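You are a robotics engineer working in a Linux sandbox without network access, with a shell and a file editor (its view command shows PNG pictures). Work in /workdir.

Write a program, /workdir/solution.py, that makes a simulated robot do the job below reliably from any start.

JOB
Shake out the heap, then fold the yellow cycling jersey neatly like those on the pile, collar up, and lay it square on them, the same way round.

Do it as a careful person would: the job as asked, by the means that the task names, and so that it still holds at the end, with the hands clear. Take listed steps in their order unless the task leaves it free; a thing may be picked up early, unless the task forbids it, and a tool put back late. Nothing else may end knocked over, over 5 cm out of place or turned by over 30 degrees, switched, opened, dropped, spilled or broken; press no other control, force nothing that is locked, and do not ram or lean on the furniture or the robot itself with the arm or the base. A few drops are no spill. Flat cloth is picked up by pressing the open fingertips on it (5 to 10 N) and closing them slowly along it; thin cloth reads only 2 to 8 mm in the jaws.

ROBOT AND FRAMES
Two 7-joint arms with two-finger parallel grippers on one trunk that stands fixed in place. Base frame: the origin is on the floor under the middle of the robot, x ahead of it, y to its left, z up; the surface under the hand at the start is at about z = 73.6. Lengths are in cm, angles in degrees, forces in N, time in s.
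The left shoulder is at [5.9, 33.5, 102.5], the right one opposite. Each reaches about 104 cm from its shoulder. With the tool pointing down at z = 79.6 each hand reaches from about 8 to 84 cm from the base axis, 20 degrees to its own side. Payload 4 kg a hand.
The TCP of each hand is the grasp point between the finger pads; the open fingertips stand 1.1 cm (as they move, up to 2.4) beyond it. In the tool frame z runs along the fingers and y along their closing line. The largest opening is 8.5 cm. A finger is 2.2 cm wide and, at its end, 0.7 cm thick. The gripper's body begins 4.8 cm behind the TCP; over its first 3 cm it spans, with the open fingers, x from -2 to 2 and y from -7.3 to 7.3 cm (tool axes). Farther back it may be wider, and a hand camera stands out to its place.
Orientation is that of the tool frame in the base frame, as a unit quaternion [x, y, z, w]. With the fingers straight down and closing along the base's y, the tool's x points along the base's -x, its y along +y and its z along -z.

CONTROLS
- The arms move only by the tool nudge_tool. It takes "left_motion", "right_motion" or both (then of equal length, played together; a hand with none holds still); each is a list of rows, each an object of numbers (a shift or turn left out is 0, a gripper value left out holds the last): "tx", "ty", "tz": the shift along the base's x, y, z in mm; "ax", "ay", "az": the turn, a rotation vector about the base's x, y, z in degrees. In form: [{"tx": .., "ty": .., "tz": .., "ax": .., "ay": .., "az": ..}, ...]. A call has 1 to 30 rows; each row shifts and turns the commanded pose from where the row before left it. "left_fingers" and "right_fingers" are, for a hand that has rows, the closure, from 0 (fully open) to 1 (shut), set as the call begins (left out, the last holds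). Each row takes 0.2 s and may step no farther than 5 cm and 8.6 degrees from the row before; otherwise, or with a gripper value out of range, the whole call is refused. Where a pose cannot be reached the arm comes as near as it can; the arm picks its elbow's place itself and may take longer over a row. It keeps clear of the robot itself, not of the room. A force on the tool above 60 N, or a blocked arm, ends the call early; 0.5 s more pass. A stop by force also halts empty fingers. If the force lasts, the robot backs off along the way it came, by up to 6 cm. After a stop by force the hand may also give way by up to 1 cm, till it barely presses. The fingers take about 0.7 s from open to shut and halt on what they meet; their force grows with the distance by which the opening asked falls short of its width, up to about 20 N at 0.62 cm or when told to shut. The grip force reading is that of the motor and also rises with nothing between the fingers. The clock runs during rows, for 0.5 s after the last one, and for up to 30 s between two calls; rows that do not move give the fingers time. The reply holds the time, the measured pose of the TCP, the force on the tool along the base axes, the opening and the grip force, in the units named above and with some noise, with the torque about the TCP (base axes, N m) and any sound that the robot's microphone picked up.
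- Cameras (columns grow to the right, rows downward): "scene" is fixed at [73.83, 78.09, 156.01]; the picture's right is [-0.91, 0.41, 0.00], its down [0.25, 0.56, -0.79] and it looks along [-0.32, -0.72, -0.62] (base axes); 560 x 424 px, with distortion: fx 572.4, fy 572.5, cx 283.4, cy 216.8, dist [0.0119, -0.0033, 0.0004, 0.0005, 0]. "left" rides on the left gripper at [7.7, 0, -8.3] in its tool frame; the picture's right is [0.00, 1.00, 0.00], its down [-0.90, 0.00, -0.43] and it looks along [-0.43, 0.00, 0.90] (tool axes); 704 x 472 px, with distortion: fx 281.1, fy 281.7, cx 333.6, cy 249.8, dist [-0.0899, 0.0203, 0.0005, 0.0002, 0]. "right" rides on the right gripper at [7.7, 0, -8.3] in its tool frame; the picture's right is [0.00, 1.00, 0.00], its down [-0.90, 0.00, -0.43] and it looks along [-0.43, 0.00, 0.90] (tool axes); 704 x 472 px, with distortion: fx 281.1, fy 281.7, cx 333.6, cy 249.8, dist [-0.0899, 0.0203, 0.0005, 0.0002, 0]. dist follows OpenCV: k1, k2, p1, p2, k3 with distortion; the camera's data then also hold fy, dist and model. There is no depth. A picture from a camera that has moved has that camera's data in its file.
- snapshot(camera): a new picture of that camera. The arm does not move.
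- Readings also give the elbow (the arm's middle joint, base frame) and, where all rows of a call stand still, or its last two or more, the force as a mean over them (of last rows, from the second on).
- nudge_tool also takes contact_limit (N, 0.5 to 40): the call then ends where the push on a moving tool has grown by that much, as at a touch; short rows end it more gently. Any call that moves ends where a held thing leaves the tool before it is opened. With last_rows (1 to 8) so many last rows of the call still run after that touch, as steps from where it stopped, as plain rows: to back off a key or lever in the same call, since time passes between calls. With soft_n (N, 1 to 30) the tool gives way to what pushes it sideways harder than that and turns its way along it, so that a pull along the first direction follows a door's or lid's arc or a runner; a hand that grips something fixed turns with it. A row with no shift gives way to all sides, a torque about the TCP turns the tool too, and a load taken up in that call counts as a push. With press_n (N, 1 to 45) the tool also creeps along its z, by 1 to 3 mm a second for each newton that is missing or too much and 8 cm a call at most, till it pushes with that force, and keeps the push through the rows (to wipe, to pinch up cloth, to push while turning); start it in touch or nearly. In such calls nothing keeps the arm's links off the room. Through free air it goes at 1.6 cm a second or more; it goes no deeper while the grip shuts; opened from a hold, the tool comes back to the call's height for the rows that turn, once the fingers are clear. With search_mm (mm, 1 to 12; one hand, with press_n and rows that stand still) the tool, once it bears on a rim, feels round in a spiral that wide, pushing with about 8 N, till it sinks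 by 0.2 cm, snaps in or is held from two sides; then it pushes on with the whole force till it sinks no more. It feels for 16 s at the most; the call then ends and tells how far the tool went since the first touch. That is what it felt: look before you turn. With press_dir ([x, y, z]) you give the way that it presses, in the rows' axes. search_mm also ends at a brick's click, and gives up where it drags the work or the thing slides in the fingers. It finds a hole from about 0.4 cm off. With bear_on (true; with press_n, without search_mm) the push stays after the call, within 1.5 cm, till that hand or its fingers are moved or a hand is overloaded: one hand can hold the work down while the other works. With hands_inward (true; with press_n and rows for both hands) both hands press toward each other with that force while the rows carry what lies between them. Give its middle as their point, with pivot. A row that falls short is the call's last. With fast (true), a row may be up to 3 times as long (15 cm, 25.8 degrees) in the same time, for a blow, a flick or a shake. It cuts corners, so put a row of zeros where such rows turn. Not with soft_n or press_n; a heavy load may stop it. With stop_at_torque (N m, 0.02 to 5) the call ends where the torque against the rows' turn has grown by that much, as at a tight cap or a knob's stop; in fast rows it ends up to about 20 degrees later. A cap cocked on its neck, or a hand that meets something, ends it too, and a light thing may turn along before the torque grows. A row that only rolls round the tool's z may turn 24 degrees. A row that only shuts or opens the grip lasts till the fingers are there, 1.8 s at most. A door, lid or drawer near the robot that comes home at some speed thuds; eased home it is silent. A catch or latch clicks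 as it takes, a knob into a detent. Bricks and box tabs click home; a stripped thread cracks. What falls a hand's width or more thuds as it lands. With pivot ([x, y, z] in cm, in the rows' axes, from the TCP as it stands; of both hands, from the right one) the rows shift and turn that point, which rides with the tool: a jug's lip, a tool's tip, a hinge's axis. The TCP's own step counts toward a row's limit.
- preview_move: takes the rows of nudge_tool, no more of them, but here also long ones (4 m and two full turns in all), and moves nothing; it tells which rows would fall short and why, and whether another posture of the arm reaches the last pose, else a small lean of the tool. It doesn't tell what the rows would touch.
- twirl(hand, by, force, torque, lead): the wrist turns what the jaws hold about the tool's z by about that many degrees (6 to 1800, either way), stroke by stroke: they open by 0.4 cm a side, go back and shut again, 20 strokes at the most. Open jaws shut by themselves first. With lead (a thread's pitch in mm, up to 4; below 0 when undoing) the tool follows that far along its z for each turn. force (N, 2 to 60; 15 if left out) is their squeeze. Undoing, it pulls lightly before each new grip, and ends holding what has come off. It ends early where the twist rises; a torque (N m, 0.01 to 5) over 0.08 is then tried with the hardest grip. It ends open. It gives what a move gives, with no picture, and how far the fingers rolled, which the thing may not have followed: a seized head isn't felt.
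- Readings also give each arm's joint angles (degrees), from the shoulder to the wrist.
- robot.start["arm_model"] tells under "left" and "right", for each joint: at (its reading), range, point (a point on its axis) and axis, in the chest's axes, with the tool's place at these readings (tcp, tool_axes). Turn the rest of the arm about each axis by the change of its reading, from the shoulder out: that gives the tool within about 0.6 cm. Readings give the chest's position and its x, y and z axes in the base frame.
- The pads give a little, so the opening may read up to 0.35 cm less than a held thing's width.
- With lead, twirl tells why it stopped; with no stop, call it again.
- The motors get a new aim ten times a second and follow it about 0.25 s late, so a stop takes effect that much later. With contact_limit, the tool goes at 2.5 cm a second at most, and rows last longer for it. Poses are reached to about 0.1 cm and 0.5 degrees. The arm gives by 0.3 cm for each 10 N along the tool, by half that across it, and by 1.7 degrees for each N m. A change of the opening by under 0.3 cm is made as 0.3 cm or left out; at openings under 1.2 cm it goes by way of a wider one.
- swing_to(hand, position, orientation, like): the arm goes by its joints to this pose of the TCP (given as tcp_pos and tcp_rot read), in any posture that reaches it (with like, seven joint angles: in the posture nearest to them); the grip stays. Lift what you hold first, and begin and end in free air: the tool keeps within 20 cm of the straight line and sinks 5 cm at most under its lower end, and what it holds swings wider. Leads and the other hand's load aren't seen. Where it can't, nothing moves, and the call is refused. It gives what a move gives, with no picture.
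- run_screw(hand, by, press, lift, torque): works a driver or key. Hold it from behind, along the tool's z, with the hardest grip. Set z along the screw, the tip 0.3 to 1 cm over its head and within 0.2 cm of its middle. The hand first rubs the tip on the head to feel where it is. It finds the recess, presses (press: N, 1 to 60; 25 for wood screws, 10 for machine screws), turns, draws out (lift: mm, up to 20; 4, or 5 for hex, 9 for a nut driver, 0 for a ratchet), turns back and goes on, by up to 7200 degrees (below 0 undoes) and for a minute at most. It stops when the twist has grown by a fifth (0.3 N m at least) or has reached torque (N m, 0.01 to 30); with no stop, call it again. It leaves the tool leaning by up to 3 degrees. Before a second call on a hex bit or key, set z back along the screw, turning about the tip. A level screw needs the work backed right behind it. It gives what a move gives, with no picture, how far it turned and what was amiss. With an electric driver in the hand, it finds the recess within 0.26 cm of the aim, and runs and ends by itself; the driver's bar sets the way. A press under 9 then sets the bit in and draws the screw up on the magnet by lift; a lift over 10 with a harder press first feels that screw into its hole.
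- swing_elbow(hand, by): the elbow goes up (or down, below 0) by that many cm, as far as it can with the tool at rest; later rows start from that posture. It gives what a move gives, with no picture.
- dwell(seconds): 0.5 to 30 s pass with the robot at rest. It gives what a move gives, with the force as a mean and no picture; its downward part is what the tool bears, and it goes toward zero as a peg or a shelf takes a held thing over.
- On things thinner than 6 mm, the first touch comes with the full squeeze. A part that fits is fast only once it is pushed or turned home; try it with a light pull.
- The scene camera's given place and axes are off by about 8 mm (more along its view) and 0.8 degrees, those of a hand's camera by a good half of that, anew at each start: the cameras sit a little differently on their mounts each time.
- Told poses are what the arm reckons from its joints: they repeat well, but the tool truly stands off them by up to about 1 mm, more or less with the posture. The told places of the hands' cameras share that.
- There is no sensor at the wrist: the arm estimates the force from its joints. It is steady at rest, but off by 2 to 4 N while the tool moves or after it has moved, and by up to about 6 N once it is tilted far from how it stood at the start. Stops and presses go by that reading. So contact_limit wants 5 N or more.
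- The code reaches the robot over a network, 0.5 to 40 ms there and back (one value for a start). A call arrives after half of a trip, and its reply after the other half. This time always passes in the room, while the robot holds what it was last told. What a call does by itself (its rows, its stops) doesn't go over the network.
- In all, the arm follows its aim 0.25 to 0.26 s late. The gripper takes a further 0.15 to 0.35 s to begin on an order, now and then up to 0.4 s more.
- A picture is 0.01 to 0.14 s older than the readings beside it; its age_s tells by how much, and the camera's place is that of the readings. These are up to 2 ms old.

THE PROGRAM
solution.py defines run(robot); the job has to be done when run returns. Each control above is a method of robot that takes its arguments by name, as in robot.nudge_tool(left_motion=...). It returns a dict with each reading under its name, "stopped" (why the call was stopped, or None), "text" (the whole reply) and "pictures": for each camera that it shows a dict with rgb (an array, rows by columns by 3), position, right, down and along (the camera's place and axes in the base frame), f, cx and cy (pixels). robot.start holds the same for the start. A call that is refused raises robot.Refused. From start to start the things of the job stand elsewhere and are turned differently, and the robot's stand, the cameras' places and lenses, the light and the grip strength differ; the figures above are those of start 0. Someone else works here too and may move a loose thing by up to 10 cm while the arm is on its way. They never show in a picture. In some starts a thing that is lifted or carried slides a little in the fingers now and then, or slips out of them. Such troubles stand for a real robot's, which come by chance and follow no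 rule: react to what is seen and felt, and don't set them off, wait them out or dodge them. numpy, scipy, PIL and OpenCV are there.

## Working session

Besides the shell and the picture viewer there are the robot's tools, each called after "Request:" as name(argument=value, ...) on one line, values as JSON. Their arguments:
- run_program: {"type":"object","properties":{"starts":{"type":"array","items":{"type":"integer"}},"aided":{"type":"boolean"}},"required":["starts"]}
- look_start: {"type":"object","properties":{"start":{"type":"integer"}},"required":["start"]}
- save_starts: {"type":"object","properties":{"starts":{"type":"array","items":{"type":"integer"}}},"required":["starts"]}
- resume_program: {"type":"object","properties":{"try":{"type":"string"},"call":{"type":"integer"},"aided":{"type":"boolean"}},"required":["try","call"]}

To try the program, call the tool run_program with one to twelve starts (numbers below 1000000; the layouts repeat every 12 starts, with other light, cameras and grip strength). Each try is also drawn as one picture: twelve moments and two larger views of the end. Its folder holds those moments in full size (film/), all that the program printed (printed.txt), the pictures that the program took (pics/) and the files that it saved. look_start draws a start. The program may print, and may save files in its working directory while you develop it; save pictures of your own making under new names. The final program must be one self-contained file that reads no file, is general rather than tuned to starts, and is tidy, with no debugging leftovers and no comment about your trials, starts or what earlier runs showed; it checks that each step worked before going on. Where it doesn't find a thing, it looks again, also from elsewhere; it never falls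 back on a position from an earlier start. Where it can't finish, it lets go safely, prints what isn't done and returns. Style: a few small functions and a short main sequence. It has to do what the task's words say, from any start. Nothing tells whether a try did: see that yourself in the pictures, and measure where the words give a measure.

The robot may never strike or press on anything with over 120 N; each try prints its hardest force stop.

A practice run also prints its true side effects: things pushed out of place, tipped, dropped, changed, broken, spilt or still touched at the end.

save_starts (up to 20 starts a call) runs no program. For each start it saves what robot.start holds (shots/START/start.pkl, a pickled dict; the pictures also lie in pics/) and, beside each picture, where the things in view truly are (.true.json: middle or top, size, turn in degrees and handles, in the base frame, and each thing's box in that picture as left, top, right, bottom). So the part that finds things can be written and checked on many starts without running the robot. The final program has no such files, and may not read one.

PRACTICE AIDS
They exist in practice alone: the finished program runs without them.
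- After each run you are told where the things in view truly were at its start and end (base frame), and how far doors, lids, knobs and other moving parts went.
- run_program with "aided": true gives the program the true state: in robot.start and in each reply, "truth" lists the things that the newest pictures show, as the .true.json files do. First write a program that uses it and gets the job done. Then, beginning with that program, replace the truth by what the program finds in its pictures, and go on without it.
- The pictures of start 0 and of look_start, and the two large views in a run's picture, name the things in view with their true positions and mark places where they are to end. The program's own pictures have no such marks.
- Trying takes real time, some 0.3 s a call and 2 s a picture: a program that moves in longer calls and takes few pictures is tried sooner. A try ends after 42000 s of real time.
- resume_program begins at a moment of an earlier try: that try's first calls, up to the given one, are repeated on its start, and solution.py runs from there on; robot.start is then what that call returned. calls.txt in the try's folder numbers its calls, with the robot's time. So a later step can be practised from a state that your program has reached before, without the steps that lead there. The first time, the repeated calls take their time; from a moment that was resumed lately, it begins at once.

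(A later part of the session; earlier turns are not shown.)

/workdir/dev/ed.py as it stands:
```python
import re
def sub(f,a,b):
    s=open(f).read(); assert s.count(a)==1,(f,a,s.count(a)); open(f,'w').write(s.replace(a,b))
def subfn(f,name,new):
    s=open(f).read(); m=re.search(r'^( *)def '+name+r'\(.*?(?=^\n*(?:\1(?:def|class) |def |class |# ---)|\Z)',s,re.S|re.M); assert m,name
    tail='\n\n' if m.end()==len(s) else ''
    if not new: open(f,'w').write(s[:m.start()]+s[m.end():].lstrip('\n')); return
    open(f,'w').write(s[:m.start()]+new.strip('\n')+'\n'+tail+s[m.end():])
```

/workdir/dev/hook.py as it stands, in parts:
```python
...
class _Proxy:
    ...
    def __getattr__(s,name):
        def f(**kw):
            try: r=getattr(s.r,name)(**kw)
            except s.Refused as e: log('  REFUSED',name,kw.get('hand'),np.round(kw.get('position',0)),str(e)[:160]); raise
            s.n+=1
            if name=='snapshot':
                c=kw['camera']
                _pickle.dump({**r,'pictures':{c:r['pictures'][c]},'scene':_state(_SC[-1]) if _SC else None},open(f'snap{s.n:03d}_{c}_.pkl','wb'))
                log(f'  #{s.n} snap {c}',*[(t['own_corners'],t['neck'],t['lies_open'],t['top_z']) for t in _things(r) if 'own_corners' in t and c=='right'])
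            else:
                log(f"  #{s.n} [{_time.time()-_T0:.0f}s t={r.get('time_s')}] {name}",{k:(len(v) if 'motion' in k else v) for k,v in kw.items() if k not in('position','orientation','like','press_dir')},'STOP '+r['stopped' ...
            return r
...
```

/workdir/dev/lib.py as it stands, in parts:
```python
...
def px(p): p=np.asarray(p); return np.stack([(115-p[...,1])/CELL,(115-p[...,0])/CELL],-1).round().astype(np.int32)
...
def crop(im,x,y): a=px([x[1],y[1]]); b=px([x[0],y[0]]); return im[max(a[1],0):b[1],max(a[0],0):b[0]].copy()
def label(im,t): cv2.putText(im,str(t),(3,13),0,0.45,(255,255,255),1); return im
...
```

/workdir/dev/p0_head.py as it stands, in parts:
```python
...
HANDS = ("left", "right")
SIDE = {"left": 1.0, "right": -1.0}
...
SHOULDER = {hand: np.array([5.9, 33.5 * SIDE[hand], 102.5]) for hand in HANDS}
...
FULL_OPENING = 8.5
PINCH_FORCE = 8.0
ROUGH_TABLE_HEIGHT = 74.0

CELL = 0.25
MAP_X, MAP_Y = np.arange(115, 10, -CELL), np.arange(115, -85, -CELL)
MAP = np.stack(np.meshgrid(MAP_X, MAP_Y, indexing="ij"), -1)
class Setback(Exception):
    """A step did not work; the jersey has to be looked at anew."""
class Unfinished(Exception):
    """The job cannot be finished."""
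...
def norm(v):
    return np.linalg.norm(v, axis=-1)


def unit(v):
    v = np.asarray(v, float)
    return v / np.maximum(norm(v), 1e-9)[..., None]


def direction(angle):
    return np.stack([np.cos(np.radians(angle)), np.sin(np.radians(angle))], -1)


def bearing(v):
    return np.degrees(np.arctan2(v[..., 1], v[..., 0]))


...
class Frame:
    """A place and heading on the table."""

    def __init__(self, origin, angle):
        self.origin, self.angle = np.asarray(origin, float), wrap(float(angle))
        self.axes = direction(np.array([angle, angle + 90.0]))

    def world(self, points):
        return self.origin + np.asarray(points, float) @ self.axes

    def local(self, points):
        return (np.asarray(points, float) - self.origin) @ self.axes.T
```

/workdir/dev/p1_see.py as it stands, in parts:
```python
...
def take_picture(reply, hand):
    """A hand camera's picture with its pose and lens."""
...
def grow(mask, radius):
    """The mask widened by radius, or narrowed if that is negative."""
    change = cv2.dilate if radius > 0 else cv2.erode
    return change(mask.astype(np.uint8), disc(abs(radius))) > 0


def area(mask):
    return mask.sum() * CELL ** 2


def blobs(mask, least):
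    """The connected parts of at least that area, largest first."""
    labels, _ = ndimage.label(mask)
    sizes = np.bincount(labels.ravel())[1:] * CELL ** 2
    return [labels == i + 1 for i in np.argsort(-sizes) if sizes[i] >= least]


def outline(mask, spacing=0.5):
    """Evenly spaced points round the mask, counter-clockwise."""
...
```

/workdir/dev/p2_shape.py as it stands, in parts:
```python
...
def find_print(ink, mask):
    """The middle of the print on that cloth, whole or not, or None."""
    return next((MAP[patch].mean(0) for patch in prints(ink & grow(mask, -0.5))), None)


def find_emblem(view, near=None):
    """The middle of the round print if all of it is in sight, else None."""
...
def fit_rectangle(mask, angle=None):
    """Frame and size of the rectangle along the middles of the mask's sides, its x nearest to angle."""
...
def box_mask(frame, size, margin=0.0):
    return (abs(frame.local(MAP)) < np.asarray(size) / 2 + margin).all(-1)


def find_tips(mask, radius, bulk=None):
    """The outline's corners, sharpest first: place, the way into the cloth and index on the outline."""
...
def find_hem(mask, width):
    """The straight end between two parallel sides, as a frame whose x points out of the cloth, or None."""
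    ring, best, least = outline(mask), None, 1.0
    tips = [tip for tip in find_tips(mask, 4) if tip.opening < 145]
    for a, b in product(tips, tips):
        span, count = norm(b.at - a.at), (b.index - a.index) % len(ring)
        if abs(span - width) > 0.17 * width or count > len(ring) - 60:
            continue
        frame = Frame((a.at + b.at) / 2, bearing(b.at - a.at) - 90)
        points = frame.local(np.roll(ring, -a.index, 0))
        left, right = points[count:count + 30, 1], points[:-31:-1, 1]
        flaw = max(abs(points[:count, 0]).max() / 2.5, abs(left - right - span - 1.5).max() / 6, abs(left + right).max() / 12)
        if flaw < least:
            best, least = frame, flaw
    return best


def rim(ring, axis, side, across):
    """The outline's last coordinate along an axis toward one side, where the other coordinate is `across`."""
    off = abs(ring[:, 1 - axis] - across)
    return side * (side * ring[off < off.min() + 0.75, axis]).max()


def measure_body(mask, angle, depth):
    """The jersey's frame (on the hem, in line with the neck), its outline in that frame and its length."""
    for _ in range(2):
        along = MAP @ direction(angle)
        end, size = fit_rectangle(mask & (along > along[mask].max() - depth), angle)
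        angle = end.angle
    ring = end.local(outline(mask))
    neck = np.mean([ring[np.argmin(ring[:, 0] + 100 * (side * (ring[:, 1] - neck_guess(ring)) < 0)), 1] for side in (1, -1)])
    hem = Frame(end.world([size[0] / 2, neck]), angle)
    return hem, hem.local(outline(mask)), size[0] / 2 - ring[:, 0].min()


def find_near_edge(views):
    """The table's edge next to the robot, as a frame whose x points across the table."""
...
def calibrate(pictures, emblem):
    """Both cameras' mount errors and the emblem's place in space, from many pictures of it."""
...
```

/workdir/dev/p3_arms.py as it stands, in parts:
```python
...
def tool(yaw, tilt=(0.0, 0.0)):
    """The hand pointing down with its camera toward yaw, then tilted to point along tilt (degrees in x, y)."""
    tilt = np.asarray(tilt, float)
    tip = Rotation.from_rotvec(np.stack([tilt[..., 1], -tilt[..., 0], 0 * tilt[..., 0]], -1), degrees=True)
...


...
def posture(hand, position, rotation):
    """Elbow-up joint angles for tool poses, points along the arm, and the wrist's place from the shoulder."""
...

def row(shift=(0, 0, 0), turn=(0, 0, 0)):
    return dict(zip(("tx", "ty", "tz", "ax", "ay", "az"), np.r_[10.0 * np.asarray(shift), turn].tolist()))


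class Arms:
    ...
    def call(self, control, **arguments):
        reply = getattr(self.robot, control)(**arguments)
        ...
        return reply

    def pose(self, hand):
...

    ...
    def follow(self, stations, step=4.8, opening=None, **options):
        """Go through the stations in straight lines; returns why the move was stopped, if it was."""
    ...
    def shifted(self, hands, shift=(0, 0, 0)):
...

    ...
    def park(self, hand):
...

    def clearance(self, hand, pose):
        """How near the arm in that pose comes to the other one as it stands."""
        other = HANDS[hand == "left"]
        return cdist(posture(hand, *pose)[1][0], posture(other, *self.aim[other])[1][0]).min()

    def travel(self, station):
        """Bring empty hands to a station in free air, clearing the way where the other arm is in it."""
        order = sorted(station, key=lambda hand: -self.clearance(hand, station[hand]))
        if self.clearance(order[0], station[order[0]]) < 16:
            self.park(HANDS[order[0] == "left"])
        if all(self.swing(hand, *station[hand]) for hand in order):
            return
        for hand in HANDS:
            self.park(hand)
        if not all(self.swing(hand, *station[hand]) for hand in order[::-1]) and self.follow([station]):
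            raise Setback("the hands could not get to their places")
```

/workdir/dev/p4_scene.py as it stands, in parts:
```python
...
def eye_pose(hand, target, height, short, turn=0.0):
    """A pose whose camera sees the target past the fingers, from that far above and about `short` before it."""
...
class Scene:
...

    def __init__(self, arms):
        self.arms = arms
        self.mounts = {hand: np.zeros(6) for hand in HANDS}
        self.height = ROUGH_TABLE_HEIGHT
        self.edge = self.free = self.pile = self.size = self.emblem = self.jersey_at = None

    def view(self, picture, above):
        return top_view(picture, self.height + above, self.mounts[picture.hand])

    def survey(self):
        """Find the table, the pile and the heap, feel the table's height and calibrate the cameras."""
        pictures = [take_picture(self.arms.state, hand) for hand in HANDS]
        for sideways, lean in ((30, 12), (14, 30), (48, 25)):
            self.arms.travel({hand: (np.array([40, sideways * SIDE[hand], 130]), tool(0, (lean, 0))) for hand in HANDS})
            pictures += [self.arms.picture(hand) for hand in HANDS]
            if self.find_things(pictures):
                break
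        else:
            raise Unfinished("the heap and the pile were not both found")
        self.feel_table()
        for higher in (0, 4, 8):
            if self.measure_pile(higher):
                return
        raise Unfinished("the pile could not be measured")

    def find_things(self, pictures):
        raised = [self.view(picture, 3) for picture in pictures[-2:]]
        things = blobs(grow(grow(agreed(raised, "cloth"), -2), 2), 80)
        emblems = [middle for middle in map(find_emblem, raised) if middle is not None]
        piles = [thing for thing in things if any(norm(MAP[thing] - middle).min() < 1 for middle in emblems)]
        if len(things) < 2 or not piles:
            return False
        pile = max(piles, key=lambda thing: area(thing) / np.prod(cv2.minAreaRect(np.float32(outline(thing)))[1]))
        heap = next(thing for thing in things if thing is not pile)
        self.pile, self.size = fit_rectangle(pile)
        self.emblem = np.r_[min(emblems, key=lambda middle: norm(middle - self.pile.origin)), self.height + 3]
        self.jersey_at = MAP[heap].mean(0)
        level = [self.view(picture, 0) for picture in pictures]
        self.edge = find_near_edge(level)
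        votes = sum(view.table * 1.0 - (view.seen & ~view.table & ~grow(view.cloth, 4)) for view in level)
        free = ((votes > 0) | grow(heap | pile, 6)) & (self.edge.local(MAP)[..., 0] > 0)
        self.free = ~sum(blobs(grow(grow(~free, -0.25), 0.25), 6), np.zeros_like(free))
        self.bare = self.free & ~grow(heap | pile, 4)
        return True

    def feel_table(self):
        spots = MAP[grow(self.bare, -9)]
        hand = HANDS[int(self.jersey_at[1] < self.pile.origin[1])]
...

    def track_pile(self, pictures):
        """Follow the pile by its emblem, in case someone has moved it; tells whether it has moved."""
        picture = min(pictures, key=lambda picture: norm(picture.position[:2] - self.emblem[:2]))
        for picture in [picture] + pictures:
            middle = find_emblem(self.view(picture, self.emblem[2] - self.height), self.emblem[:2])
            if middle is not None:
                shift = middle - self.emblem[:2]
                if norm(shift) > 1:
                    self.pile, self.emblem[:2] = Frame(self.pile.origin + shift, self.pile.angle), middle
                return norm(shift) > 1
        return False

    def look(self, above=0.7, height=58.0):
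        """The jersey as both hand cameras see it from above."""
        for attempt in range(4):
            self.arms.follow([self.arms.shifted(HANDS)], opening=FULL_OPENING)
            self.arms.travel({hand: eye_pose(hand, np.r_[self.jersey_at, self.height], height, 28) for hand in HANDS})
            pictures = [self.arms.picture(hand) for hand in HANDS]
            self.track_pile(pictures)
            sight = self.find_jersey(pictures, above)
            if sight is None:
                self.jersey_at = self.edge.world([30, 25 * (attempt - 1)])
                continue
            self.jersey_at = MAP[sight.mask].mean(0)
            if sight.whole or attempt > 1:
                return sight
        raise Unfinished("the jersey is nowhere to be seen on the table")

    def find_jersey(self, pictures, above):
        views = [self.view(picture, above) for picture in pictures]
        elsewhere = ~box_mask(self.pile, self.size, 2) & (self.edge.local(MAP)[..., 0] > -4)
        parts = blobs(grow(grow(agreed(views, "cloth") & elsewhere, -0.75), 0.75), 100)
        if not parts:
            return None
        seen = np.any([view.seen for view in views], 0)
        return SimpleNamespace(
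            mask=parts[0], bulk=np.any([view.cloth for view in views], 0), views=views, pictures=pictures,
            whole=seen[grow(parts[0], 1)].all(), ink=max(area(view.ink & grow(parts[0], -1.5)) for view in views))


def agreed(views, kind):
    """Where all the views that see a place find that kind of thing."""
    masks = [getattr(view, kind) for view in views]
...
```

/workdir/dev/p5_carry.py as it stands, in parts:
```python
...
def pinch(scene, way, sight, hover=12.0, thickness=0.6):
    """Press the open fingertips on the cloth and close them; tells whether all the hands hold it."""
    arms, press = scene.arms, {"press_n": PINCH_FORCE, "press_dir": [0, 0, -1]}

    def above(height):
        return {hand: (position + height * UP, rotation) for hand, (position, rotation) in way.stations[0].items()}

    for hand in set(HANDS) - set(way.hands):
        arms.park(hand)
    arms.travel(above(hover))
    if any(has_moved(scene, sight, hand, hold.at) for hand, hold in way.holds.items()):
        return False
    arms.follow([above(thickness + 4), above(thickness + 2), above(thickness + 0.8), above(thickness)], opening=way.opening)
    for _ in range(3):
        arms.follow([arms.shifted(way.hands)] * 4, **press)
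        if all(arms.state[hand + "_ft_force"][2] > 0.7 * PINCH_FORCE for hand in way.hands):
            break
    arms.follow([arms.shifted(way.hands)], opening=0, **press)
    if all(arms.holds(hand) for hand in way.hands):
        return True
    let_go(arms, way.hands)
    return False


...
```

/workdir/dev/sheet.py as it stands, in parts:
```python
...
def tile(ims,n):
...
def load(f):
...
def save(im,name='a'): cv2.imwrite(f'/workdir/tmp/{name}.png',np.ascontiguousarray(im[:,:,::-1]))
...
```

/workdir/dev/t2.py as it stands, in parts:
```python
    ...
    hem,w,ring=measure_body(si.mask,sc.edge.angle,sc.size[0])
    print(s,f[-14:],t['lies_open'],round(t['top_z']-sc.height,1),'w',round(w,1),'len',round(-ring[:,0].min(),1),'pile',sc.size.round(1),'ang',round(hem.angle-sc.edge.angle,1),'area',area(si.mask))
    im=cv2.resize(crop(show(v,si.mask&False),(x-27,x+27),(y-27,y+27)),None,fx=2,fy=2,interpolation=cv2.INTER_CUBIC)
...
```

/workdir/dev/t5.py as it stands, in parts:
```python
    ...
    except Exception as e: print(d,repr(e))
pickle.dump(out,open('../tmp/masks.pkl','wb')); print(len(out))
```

```bash
cd /workdir/dev; python3 - <<'E'
from ed import *
subfn('p2_shape.py','measure_body','''
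def find_neck(ring):
    """The middle between the collar's two points, on an outline that has them toward -x."""
    top = ring[ring[:, 0] < ring[:, 0].min() + 3]
    halves = top[top[:, 1] >= top[:, 1].mean()], top[top[:, 1] <= top[:, 1].mean()]
    return np.mean([half[half[:, 0].argmin()] for half in halves], 0)


def measure_body(mask, angle, depth):
    """By that depth of the hem end: the jersey's frame (on the hem, in line with the neck), outline and length."""
    for _ in range(2):
        along = MAP @ direction(angle)
        end, size = fit_rectangle(mask & (along > along[mask].max() - depth), angle)
        angle = end.angle
    neck = find_neck(end.local(outline(mask)))
    body = Frame(end.world([size[0] / 2, neck[1]]), angle)
    return body, body.local(outline(mask)), size[0] / 2 - neck[0]
''')
E
cat > t6.py <<'E'
from lib import *
M=pickle.load(open('../tmp/masks.pkl','rb')); ims=[]
for m in M:
    mask=np.unpackbits(m['mask']).reshape(MAP.shape[:2])>0; ink=np.unpackbits(m['ink']).reshape(MAP.shape[:2])>0
    hem=find_hem(mask,1.6*m['size'][1]); t=m['t']
    im=np.uint8(np.dstack([mask*200,mask*200,ink*200]))
    txt=m['f'].split('/')[2].replace('_start','/')+' '+m['f'].split('snap')[1][:3]
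    pr=find_print(ink,mask)
    if pr is not None: cv2.circle(im,tuple(px(pr).tolist()),8,(0,0,255),-1)
    if hem:
        cv2.line(im,*[tuple(px(hem.world([0,s*15])).tolist()) for s in (1,-1)],(255,0,0),5)
        b,r,L=measure_body(mask,hem.angle,1.15*m['size'][0])
        cv2.line(im,*[tuple(px(b.world([x,0])).tolist()) for x in (0,-L)],(0,100,255),3)
        if t: print(txt,'hem err',norm(hem.origin-np.mean(t['own_corners'][:2],0)[:2]).round(1),'L',round(L/m['size'][0],2),'neck',b.local(t['neck'][:2]).round(1),'w',[round(rim(r,1,s,x),1) for x in (-2.2,-22) for s in (1,-1)],t['lies_open'])
    p=MAP[mask]; x,y=(p.min(0)+p.max(0))/2; x=max(x,42)
    ims.append(label(cv2.resize(crop(im,(x-31,x+31),(y-31,y+31)),(104,104),interpolation=cv2.INTER_AREA),txt))
save(tile(ims,16))
E
python3 t6.py | sed 's/np.float64//g'
```

```text
007/1 062 hem err 0.3 L 1.55 neck [-20.1  19.7] w [(38.1), (3.4), (38.5), (3.7)] 0.66
007/1 077 hem err 0.2 L 2.14 neck [-48.2  -0.1] w [(16.7), (-17.0), (16.9), (-17.5)] 0.92
007/10 062 hem err 0.5 L 1.44 neck [-18.7  15.7] w [(32.5), (-1.1), (34.6), (-1.0)] 0.66
007/2 063 hem err 0.4 L 1.54 neck [-24.5   2.6] w [(17.4), (-17.1), (17.2), (-16.7)] 0.7
007/3 062 hem err 0.3 L 1.52 neck [-20.8  19.8] w [(37.4), (3.3), (38.2), (3.1)] 0.68
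007/4 062 hem err 0.5 L 1.43 neck [-18.4  15.6] w [(33.5), (-0.1), (35.9), (-0.4)] 0.63
007/4 092 hem err 0.4 L 1.56 neck [-20.8   0.8] w [(17.1), (-17.7), (16.6), (-16.5)] 0.65
007/5 062 hem err 0.5 L 1.49 neck [-19.8  11.4] w [(29.2), (-5.1), (29.6), (-5.1)] 0.68
007/6 062 hem err 0.2 L 1.53 neck [-21.    1.2] w [(20.0), (-14.1), (20.6), (-14.5)] 0.7
007/7 065 hem err 0.5 L 1.51 neck [-23.   -6.1] w [(9.4), (-25.1), (10.2), (-24.9)] 0.7
007/8 062 hem err 0.0 L 1.53 neck [-20.3  19.9] w [(37.6), (3.6), (38.1), (3.4)] 0.66
007/8 077 hem err 1.0 L 2.1 neck [-47.8   0.1] w [(15.0), (-15.6), (17.5), (-17.4)] 0.9
007/9 062 hem err 0.2 L 1.5 neck [-20.4  16.4] w [(34.5), (0.2), (35.1), (0.3)] 0.68
010/12 082 hem err 0.8 L 1.57 neck [-18.  -19.4] w [(-3.4), (-37.9), (-4.3), (-38.4)] 0.62
010/12 099 hem err 0.8 L 2.09 neck [-46.4  -0. ] w [(17.1), (-16.2), (17.7), (-16.9)] 0.89
010/13 082 hem err 0.2 L 1.6 neck [-24.6   1.9] w [(21.5), (-12.8), (21.2), (-12.7)] 0.72
010/13 099 hem err 0.2 L 2.14 neck [-47.   -0.4] w [(15.8), (-15.2), (17.7), (-16.4)] 0.89
010/13 104 hem err 0.2 L 2.14 neck [-47.   -0.2] w [(15.8), (-14.9), (17.8), (-16.2)] 0.89
010/13 109 hem err 0.3 L 2.14 neck [-47.   0.] w [(15.7), (-14.6), (18.1), (-15.9)] 0.89
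010/14 084 hem err 0.2 L 1.48 neck [-17.3 -17.8] w [(-1.6), (-36.7), (-2.0), (-38.5)] 0.62
010/14 102 hem err 0.2 L 2.07 neck [-47.  -0.] w [(17.2), (-17.8), (17.4), (-18.0)] 0.91
010/15 082 hem err 0.2 L 1.57 neck [-26.4  -3.2] w [(18.2), (-17.2), (17.5), (-17.1)] 0.71
010/15 099 hem err 0.6 L 2.07 neck [-46.8   0.2] w [(19.7), (-15.3), (19.0), (-15.8)] 0.91
010/16 082 hem err 0.2 L 1.52 neck [-24.6 -17.2] w [(3.9), (-30.3), (3.0), (-30.5)] 0.66
010/16 099 hem err 1.1 L 2.08 neck [-46.9  -0.2] w [(16.6), (-15.1), (17.7), (-16.9)] 0.89
010/17 082 hem err 0.5 L 1.56 neck [-24.9  -3.6] w [(18.5), (-15.7), (17.3), (-15.4)] 0.67
010/17 099 hem err 1.8 L 2.09 neck [-46.3  -0.4] w [(16.5), (-13.7), (16.9), (-16.4)] 0.86
010/18 082 hem err 0.5 L 1.59 neck [-20.4 -17.4] w [(0.6), (-34.3), (-0.2), (-33.9)] 0.64
010/18 099 hem err 0.2 L 2.1 neck [-47.1   0.2] w [(18.9), (-15.4), (18.6), (-16.1)] 0.91
010/19 084 hem err 0.1 L 1.52 neck [-20.5 -20.4] w [(-0.7), (-35.8), (-2.0), (-35.6)] 0.65
010/19 101 hem err 0.9 L 2.09 neck [-47.1  -0. ] w [(17.9), (-15.6), (18.7), (-15.7)] 0.93
010/19 106 hem err 0.5 L 2.09 neck [-47.1   0.1] w [(17.7), (-15.8), (18.6), (-15.8)] 0.93
010/20 083 hem err 0.5 L 1.57 neck [-24.   -3.7] w [(17.8), (-17.0), (16.7), (-16.6)] 0.68
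010/20 100 hem err 0.3 L 2.13 neck [-46.9   0.2] w [(17.3), (-16.1), (18.2), (-16.2)] 0.91
010/21 082 hem err 0.3 L 1.54 neck [-20.2 -19.6] w [(-2.5), (-36.5), (-3.1), (-37.3)] 0.62
010/21 099 hem err 0.6 L 2.12 neck [-46.8  -0.1] w [(16.5), (-15.2), (17.9), (-16.8)] 0.9
010/21 104 hem err 0.6 L 2.12 neck [-46.8   0. ] w [(16.6), (-15.1), (18.1), (-16.7)] 0.9
010/21 109 hem err 0.9 L 2.11 neck [-46.8   0.1] w [(16.6), (-15.1), (18.1), (-16.6)] 0.9
010/23 085 hem err 0.2 L 1.56 neck [-25.5  -1.2] w [(18.9), (-16.1), (18.2), (-16.0)] 0.72
010/23 102 hem err 0.3 L 2.09 neck [-47.    0.2] w [(17.9), (-14.5), (18.6), (-15.7)] 0.91
010/23 107 hem err 0.4 L 2.1 neck [-46.9  -0.1] w [(17.7), (-14.7), (18.4), (-16.0)] 0.91
011/12 104 hem err 0.9 L 2.09 neck [-46.4   0.2] w [(17.3), (-16.0), (17.8), (-16.6)] 0.89
```

View /workdir/tmp/a.png

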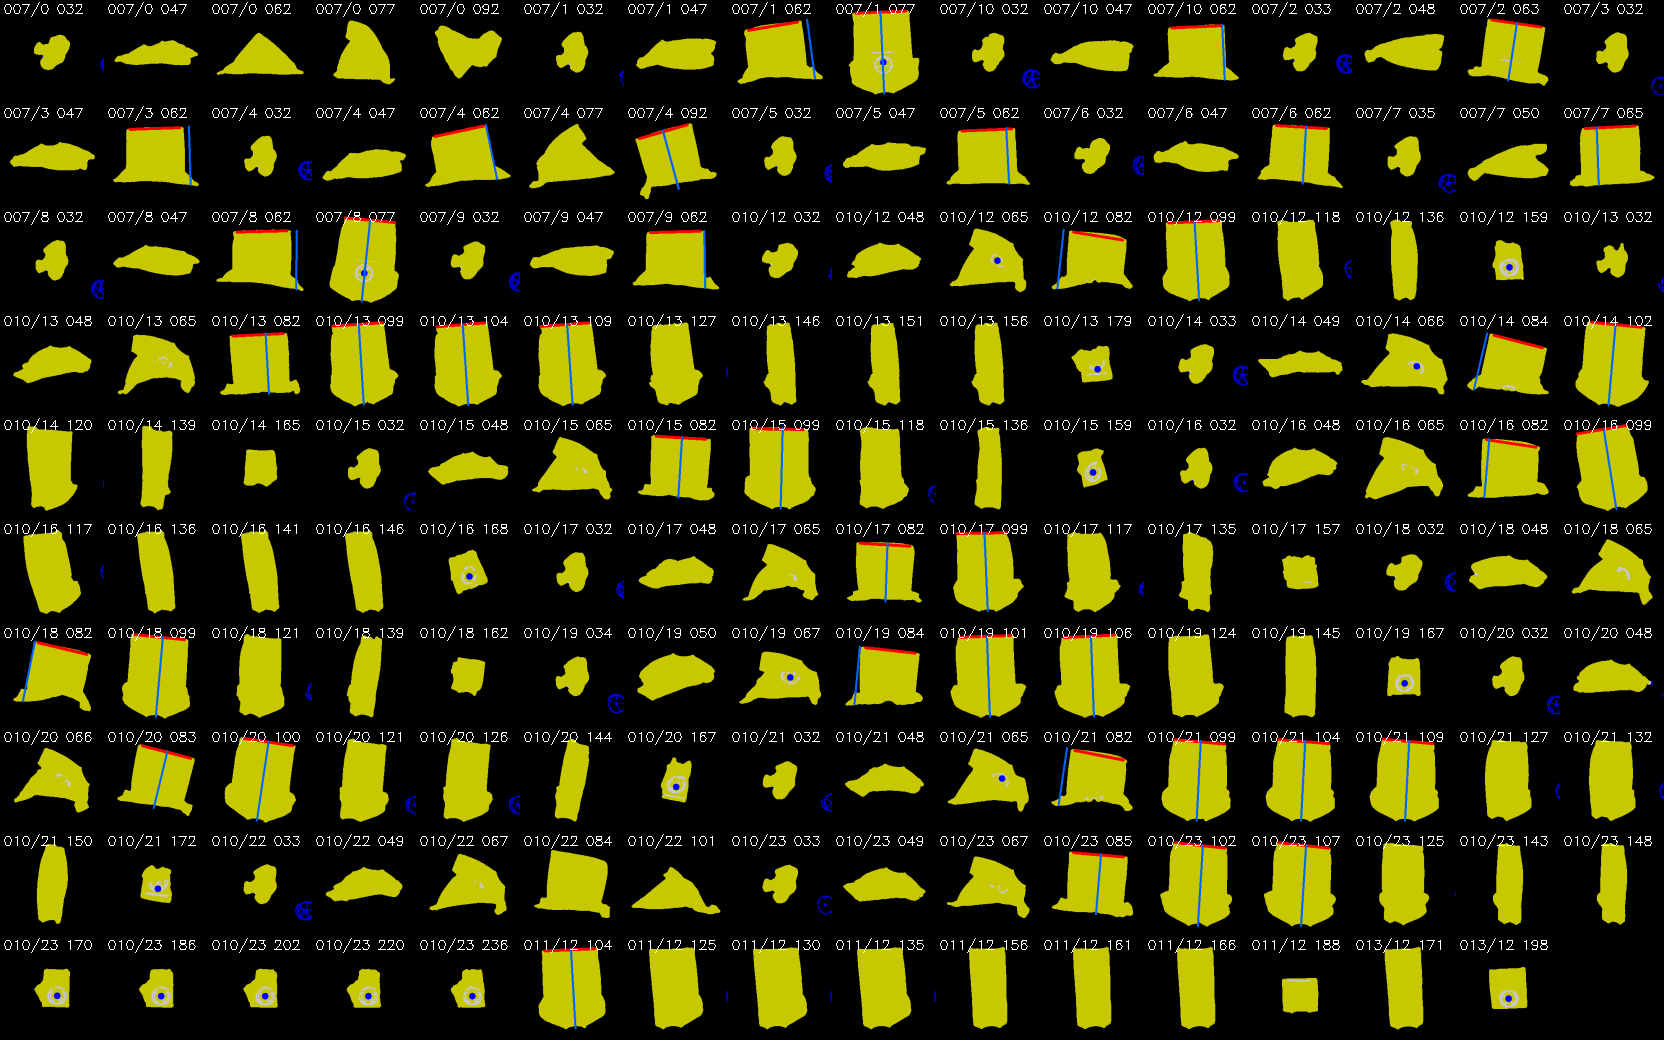

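```bash
cd /workdir/dev; python3 - <<'E'
from ed import *
subfn('p2_shape.py','measure_body','''
def measure_body(mask, angle, creased=()):
    """The jersey's frame (on the hem, x away from the neck), its outline in that frame and its length.

    The axis runs from the neck along the sides that are creased already, or else through the middle of the hem.
    """
    ring, body = outline(mask), Frame([0, 0], angle)
    for _ in range(3):
        neck = Frame(body.world(find_neck(body.local(ring))), body.angle)
        points = neck.local(ring)
        length = max(rim(points, 0, 1, 0), 1)
        places = np.linspace(0.15, 0.93, 16) * length
        sides = {side: np.array([rim(points, 1, side, place) for place in places]) for side in (1, -1)}
        slopes = [np.polyfit(places, sides[side], 1)[0] for side in creased] or ((sides[1] + sides[-1]) / 2 / places)[-6:]
        angle = neck.angle + np.degrees(np.arctan(np.mean(slopes)))
        body = Frame(neck.origin + length * direction(angle), angle)
    return body, body.local(ring), length
''')
E
python3 - <<'E'
from lib import *
M=pickle.load(open('../tmp/masks.pkl','rb'))
for m in M:
    mask=np.unpackbits(m['mask']).reshape(MAP.shape[:2])>0
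    if '010_start22/snap084' in m['f']:
        ring=outline(mask); T=find_tips(mask,4); print([(t.at.round(1),round(t.opening)) for t in T],m['t']['own_corners'])
        a,b=sorted(sorted(T,key=lambda t:-t.at[0])[:2],key=lambda t:t.at[1])
        span, count = norm(b.at - a.at), (b.index - a.index) % len(ring)
        frame = Frame((a.at + b.at) / 2, bearing(b.at - a.at) - 90)
        points = frame.local(np.roll(ring, -a.index, 0))
        left, right = points[count:count + 30, 1], points[:-31:-1, 1]
        print(span,abs(points[:count, 0]).max(), (left - right - span).max(), abs(left + right).max())
    if m['t'] and m['t']['lies_open']>.8:
        b,r,L=measure_body(mask,m['edge'][1])
        print(m['f'][8:28],round(b.angle-m['edge'][1],1),round(L/m['size'][0],2),b.local(m['t']['neck'][:2]).round(1),np.round([rim(r,1,s,x) for x in (-2.2,-22) for s in (1,-1)],1),np.round([rim(r,0,1,y) for y in (10,-10)],1))
E
```

```text
007_start1/snap077_r -1.7 2.14 [-48.3  -0.1] [ 17.2 -16.6  17.1 -17.2] [-0.3  0. ]
007_start8/snap077_r 0.2 2.1 [-47.8   0.1] [ 15.  -15.6  17.5 -17.4] [-0. -0.]
010_start12/snap099_ 3.1 2.09 [-46.4  -0. ] [ 16.5 -16.7  17.3 -17.1] [ 0.1 -0.2]
010_start13/snap099_ 0.4 2.15 [-47.   -0.4] [ 15.  -16.   17.2 -16.9] [-0.1 -0. ]
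010_start13/snap104_ 0.7 2.14 [-47.1  -0.2] [ 14.7 -16.   17.2 -16.7] [-0.3 -0.1]
010_start13/snap109_ 1.0 2.14 [-47.   0.] [ 14.1 -16.   17.3 -16.6] [-0.1 -0. ]
010_start14/snap102_ -0.2 2.08 [-47.1  -0. ] [ 17.3 -17.7  17.5 -17.9] [-0.2 -0. ]
010_start15/snap099_ 2.5 2.08 [-47.1   0.1] [ 17.3 -17.5  17.6 -17.2] [ 0.4 -1. ]
010_start16/snap099_ 3.3 2.08 [-47.   -0.3] [ 15.7 -16.   17.2 -17.3] [ 0.1 -0.7]
010_start17/snap099_ 3.1 2.09 [-46.4  -0.5] [ 15.8 -14.3  16.5 -16.8] [ 0.3 -0.6]
010_start18/snap099_ 3.7 2.11 [-47.3   0.1] [ 17.1 -17.1  17.5 -17.1] [ 0.3 -0.8]
010_start19/snap101_ 1.0 2.09 [-47.2  -0.1] [ 16.  -17.6  17.6 -16.9] [ 0.2 -0.5]
010_start19/snap106_ 1.1 2.1 [-47.2   0. ] [ 16.  -17.6  17.6 -16.9] [ 0.1 -0.5]
010_start20/snap100_ 0.2 2.13 [-47.    0.2] [ 16.  -17.4  17.5 -16.9] [ 0.  -0.2]
010_start21/snap099_ 1.8 2.12 [-46.9  -0.1] [ 15.3 -16.3  17.4 -17.4] [-0.1 -0.2]
010_start21/snap104_ 1.9 2.12 [-46.8  -0. ] [ 15.4 -16.3  17.4 -17.4] [-0.  -0.2]
010_start21/snap109_ 2.1 2.12 [-46.8   0.1] [ 15.4 -16.3  17.4 -17.3] [ 0.  -0.3]
[(array([29.8, 33.4]), 71), (array([ 23.3, -10.9]), 113), (array([62.9, 23.2]), 116), (array([ 29.2, -11.4]), 134), (array([34.7, 29.4]), 139), (array([55.6, -9.4]), 151)] [[63.3, 23.4, 73.9], [54.9, -8.2, 73.6], [23.6, -10.1, 75.1], [30.7, 32.9, 74.7]]
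33.387142554021665 1.5377802727561436 1.7203020829253788 3.312851027948547
010_start23/snap102_ 2.8 2.1 [-47.2   0.2] [ 15.8 -16.7  17.3 -16.9] [ 0.3 -0.9]
010_start23/snap107_ 2.2 2.11 [-47.2  -0.2] [ 15.9 -16.5  17.3 -17. ] [ 0.2 -0.8]
011_start12/snap104_ 3.3 2.09 [-46.4   0.2] [ 16.5 -16.7  17.4 -17.1] [ 0.1 -0.3]
```

```bash
cd /workdir/dev; python3 - <<'E'
from ed import *
sub('p2_shape.py','''    tips = [tip for tip in find_tips(mask, 4) if tip.opening < 145]
    for a, b in product(tips, tips):''','''    for a, b in product(find_tips(mask, 4, bluntest=168), repeat=2):''')
subfn('p2_shape.py','find_tips','''
def find_tips(mask, radius, bluntest=160):
    """The outline's corners: place, the way into the cloth and index on the outline."""
    ring, cells = outline(mask), MAP[::2, ::2][mask[::2, ::2]]
    near = cKDTree(cells).query_ball_point(ring, radius)
    angles = np.array([len(n) for n in near]) * (2 * CELL) ** 2 / (np.pi * radius ** 2) * 360
    angles = ndimage.gaussian_filter1d(angles, 1.0, mode="wrap")
    peaks = np.flatnonzero((angles == ndimage.minimum_filter1d(angles, 17, mode="wrap")) & (angles < bluntest))
    return [SimpleNamespace(at=ring[i], inward=unit(cells[near[i]].mean(0) - ring[i]), index=i) for i in peaks]
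''')
# ---- arms
sub('p3_arms.py','''def row(shift''','''def gap(station):
    """How near the two arms come to each other."""
    return cdist(*(posture(hand, *station[hand])[1][0] for hand in HANDS)).min()


def parted(station):
    """The station with each hand moved to its own side till the arms have room to swing."""
    for shift in range(0, 20, 2):
        apart = {hand: (position + [0, shift * SIDE[hand], 0], rotation) for hand, (position, rotation) in station.items()}
        if gap(apart) > SWING_ROOM:
            break
    return apart


def raised(sideways=32, lean=12):
    """A station high over the table, out of the way."""
    return {hand: (np.array([40.0, sideways * SIDE[hand], 130.0]), tool(0, (lean, 0))) for hand in HANDS}


def row(shift''')
sub('p0_head.py','PINCH_FORCE = 8.0\n','PINCH_FORCE = 8.0\nSWING_ROOM = 19.0\n')
sub('p0_head.py','ROUGH_TABLE_HEIGHT = 74.0\n','ROUGH_TABLE_HEIGHT = 74.0\nMOST_ATTEMPTS, MOST_SHAKES = 4, 10\n')
sub('p3_arms.py','< 2.8','< 2.0')
for n in ('park','clearance'): subfn('p3_arms.py',n,'')
subfn('p3_arms.py','swing','''
    def is_at(self, hand, position, rotation):
        at, turned = self.pose(hand)
        return norm(at - position) < 1 and np.degrees((turned * rotation.inv()).magnitude()) < 4

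    def swing(self, hand, position, rotation):
        """Swing one empty hand to a pose with its elbow up; tells whether it got there."""
        try:
            if not self.is_at(hand, position, rotation):
                self.call("swing_to", hand=hand, position=position.tolist(), orientation=rotation.as_quat().tolist(),
                          like=posture(hand, position, rotation)[0][0].tolist())
                self.aim[hand] = self.pose(hand)
        except self.robot.Refused:
            return False
        return self.is_at(hand, position, rotation)
''')
subfn('p3_arms.py','travel','''
    def travel(self, station):
        """Bring empty hands to a station in free air; a hand that has no place in it is raised out of the way."""
        station = {**raised(), **station}
        near = parted(station)
        if gap(self.aim) < SWING_ROOM:
            self.follow([parted(self.aim)])
        room = {hand: gap({**self.aim, hand: near[hand]}) for hand in HANDS}
        order = sorted(HANDS, key=room.get, reverse=True)
        if room[order[0]] < 16 or not all(self.swing(hand, *near[hand]) for hand in order):
            for goal, hand in product((raised(), near), order[::-1]):
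                self.swing(hand, *goal[hand])
        if not all(self.is_at(hand, *station[hand]) for hand in HANDS) and self.follow([station]):
            raise Setback("the hands could not get to their places")
''')
# ---- scene
subfn('p4_scene.py','__init__','''
    def __init__(self, arms):
        self.arms = arms
        self.mounts = {hand: np.zeros(6) for hand in HANDS}
        self.height = ROUGH_TABLE_HEIGHT
        self.edge = self.bare = self.side = None
        self.pile = self.size = self.emblem = self.jersey_at = None
''')
subfn('p4_scene.py','survey','''
    def survey(self):
        """Find the table, the pile and the heap, feel the table's height and measure the pile."""
        pictures = [take_picture(self.arms.state, hand) for hand in HANDS]
        for sideways, lean in ((32, 12), (14, 30), (48, 25)):
            self.arms.travel(raised(sideways, lean))
            pictures += [self.arms.picture(hand) for hand in HANDS]
            if self.find_things(pictures):
                break
        else:
            raise Unfinished("the heap and the pile were not both found")
        self.feel_table()
        if not any(self.calibrate_on_pile(higher) for higher in (0, 4, 8)) or not self.measure_pile():
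            raise Unfinished("the pile could not be measured")
''')
subfn('p4_scene.py','find_things','''
    def find_things(self, pictures):
        """Tell the pile, the heap and the bare table apart; returns whether all are in the pictures."""
        tops = [self.view(picture, 3) for picture in pictures[-2:]]
        things = blobs(grow(grow(agreed(tops), -2), 2), 80)
        emblems = [middle for middle in map(find_emblem, tops) if middle is not None]
        piles = [thing for thing in things if any(norm(MAP[thing] - middle).min() < 1 for middle in emblems)]
        if len(things) < 2 or not piles:
            return False
        pile = max(piles, key=lambda thing: area(thing) / np.prod(cv2.minAreaRect(np.float32(outline(thing)))[1]))
        heap = next(thing for thing in things if thing is not pile)
        self.pile, self.size = fit_rectangle(pile)
        self.emblem = np.r_[min(emblems, key=lambda middle: norm(middle - self.pile.origin)), self.height + 3]
        self.jersey_at = MAP[heap].mean(0)
        level = [self.view(picture, 0) for picture in pictures]
        self.edge = find_near_edge(level)
        self.side = np.sign((self.jersey_at - self.pile.origin) @ self.edge.axes[1])
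        votes = sum(view.table * 1.0 - (view.seen & ~view.table & ~grow(view.cloth, 4)) for view in level)
        free = ((votes > 0) | grow(heap | pile, 6)) & (self.edge.local(MAP)[..., 0] > 0)
        self.bare = ~sum(blobs(grow(grow(~free, -0.25), 0.25), 6), grow(heap | pile, 4))
        return grow(self.bare, -9).any()
''')
subfn('p4_scene.py','measure_pile','''
    def calibrate_on_pile(self, higher):
        """Look at the pile's emblem from several sides, which shows its height and how the cameras are mounted."""
        pictures, target = [], np.r_[self.pile.origin, self.height]
        for hand in sorted(HANDS, key=lambda hand: -norm(target - SHOULDER[hand])):
            for height, short, turn in ((56, 28, 0), (42, 20, -65), (42, 20, 65), (42, 0, 0)):
                self.arms.travel({hand: eye_pose(hand, target, height + higher, short, turn)})
                pictures.append(self.arms.picture(hand))
        mounts, emblem, agrees = calibrate(pictures, np.r_[self.emblem[:2], self.height + 3.5])
        if agrees:
            self.mounts, self.emblem = mounts, emblem
        return agrees

    def view_pile(self, above, higher=0):
        """The pile from straight above, mapped at that height over its top, and the cloth that is of one piece with it."""
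        target = np.r_[self.pile.origin, self.height]
        hand = min(HANDS, key=lambda hand: norm(target - SHOULDER[hand]))
        self.arms.travel({hand: eye_pose(hand, target, 42 + higher, 0)})
        view = self.view(self.arms.picture(hand), self.emblem[2] - self.height + above)
        return view, ndimage.binary_propagation(view.cloth & box_mask(self.pile, self.size, -5), mask=view.cloth)

    def measure_pile(self):
        """Find the pile's size and frame, x toward the collar; tells whether its top was in sight."""
        for higher in (0, 7, 14):
            view, pile = self.view_pile(-1, higher)
            middle = find_emblem(view, self.emblem[:2])
            if middle is not None and pile.any():
                self.emblem[:2] = middle
                self.pile, self.size = fit_rectangle(pile, bearing(MAP[pile].mean(0) - middle))
                return True
        return False
''')
subfn('p4_scene.py','track_pile','''
    def track_pile(self, pictures):
        """Follow the pile by its emblem, in case someone has moved it; returns the shift."""
        for picture in sorted(pictures, key=lambda picture: norm(picture.position[:2] - self.emblem[:2])):
            middle = find_emblem(self.view(picture, self.emblem[2] - self.height), self.emblem[:2])
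            if middle is not None:
                shift = (middle - self.emblem[:2]) * (norm(middle - self.emblem[:2]) > 1)
                self.pile = Frame(self.pile.origin + shift, self.pile.angle)
                self.emblem[:2] += shift
                return shift
        return np.zeros(2)
''')
subfn('p4_scene.py','look','''
    def look(self, above=0.7):
        """The jersey on the table as both hand cameras see it, mapped at that height."""
        for attempt in range(4):
            self.arms.follow([self.arms.shifted(HANDS)], opening=FULL_OPENING)
            self.arms.travel({hand: eye_pose(hand, np.r_[self.jersey_at, self.height], 58, 28) for hand in HANDS})
            pictures = [self.arms.picture(hand) for hand in HANDS]
            self.track_pile(pictures)
            sight = self.find_jersey(pictures, above)
            if sight is None:
                self.jersey_at = self.edge.world([30, 25 * (attempt - 1)])
                continue
            self.jersey_at = MAP[sight.mask].mean(0)
            if sight.whole or attempt > 1:
                return sight
        raise Setback("the jersey is not to be seen on the table")
''')
subfn('p4_scene.py','find_jersey','''
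    def find_jersey(self, pictures, above):
        views = [self.view(picture, above) for picture in pictures]
        elsewhere = ~box_mask(self.pile, self.size, 2) & (self.edge.local(MAP)[..., 0] > -4)
        parts = blobs(grow(grow(agreed(views) & elsewhere, -0.75), 0.75), 100)
        if not parts:
            return None
        seen, cloth, ink = np.any([(view.seen, view.cloth, view.ink) for view in views], 0)
        return SimpleNamespace(mask=parts[0], bulk=cloth, whole=seen[grow(parts[0], 1)].all(), emblem=find_print(ink, parts[0]))

    def is_clear(self, points):
        """Whether fingers can be set down there: on the table and away from the pile."""
        return (self.edge.local(points)[..., 0] > 0) & (abs(self.pile.local(points)) > self.size / 2 + 3.5).any(-1)
''')
subfn('p4_scene.py','agreed','''
def agreed(views):
    """Where all the views that see a place find cloth."""
    return np.any([view.cloth for view in views], 0) & np.all([view.cloth | ~view.seen for view in views], 0)
''')
sub('p5_carry.py','''    for hand in set(HANDS) - set(way.hands):
        arms.park(hand)
''','')
E
cat p4_scene.py | sed -n 14,75p
```

```text
class Scene:
    """What is known of the table and the pile, and the means to look at the jersey."""

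    def __init__(self, arms):
        self.arms = arms
        self.mounts = {hand: np.zeros(6) for hand in HANDS}
        self.height = ROUGH_TABLE_HEIGHT
        self.edge = self.bare = self.side = None
        self.pile = self.size = self.emblem = self.jersey_at = None

    def view(self, picture, above):
        return top_view(picture, self.height + above, self.mounts[picture.hand])

    def survey(self):
        """Find the table, the pile and the heap, feel the table's height and measure the pile."""
        pictures = [take_picture(self.arms.state, hand) for hand in HANDS]
        for sideways, lean in ((32, 12), (14, 30), (48, 25)):
            self.arms.travel(raised(sideways, lean))
            pictures += [self.arms.picture(hand) for hand in HANDS]
            if self.find_things(pictures):
                break
        else:
            raise Unfinished("the heap and the pile were not both found")
        self.feel_table()
        if not any(self.calibrate_on_pile(higher) for higher in (0, 4, 8)) or not self.measure_pile():
            raise Unfinished("the pile could not be measured")

    def find_things(self, pictures):
        """Tell the pile, the heap and the bare table apart; returns whether all are in the pictures."""
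        tops = [self.view(picture, 3) for picture in pictures[-2:]]
        things = blobs(grow(grow(agreed(tops), -2), 2), 80)
        emblems = [middle for middle in map(find_emblem, tops) if middle is not None]
        piles = [thing for thing in things if any(norm(MAP[thing] - middle).min() < 1 for middle in emblems)]
        if len(things) < 2 or not piles:
            return False
        pile = max(piles, key=lambda thing: area(thing) / np.prod(cv2.minAreaRect(np.float32(outline(thing)))[1]))
        heap = next(thing for thing in things if thing is not pile)
        self.pile, self.size = fit_rectangle(pile)
        self.emblem = np.r_[min(emblems, key=lambda middle: norm(middle - self.pile.origin)), self.height + 3]
        self.jersey_at = MAP[heap].mean(0)
        level = [self.view(picture, 0) for picture in pictures]
        self.edge = find_near_edge(level)
        self.side = np.sign((self.jersey_at - self.pile.origin) @ self.edge.axes[1])
        votes = sum(view.table * 1.0 - (view.seen & ~view.table & ~grow(view.cloth, 4)) for view in level)
        free = ((votes > 0) | grow(heap | pile, 6)) & (self.edge.local(MAP)[..., 0] > 0)
        self.bare = ~sum(blobs(grow(grow(~free, -0.25), 0.25), 6), grow(heap | pile, 4))
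        return grow(self.bare, -9).any()

    def feel_table(self):
        spots = MAP[grow(self.bare, -9)]
        hand = HANDS[int(self.jersey_at[1] < self.pile.origin[1])]
        spot = spots[np.argmin(norm(spots - self.jersey_at) + 2 * abs(norm(spots - SHOULDER[hand][:2]) - 50))]
        rotation = tool(heading(hand, spot))
        self.arms.travel({hand: (np.r_[spot, self.height + 18], rotation)})
        self.arms.follow([{hand: (np.r_[spot, self.height + 5], rotation)}], opening=FULL_OPENING)
        self.arms.follow([{hand: (np.r_[spot, self.height - 3], rotation)}], contact_limit=6)
        self.arms.follow([self.arms.shifted([hand])] * 3, press_n=7)
        self.height = self.arms.pose(hand)[0][2] - fingertip(FULL_OPENING)
        self.arms.follow([self.arms.shifted([hand], 18 * UP)])

    def calibrate_on_pile(self, higher):
```

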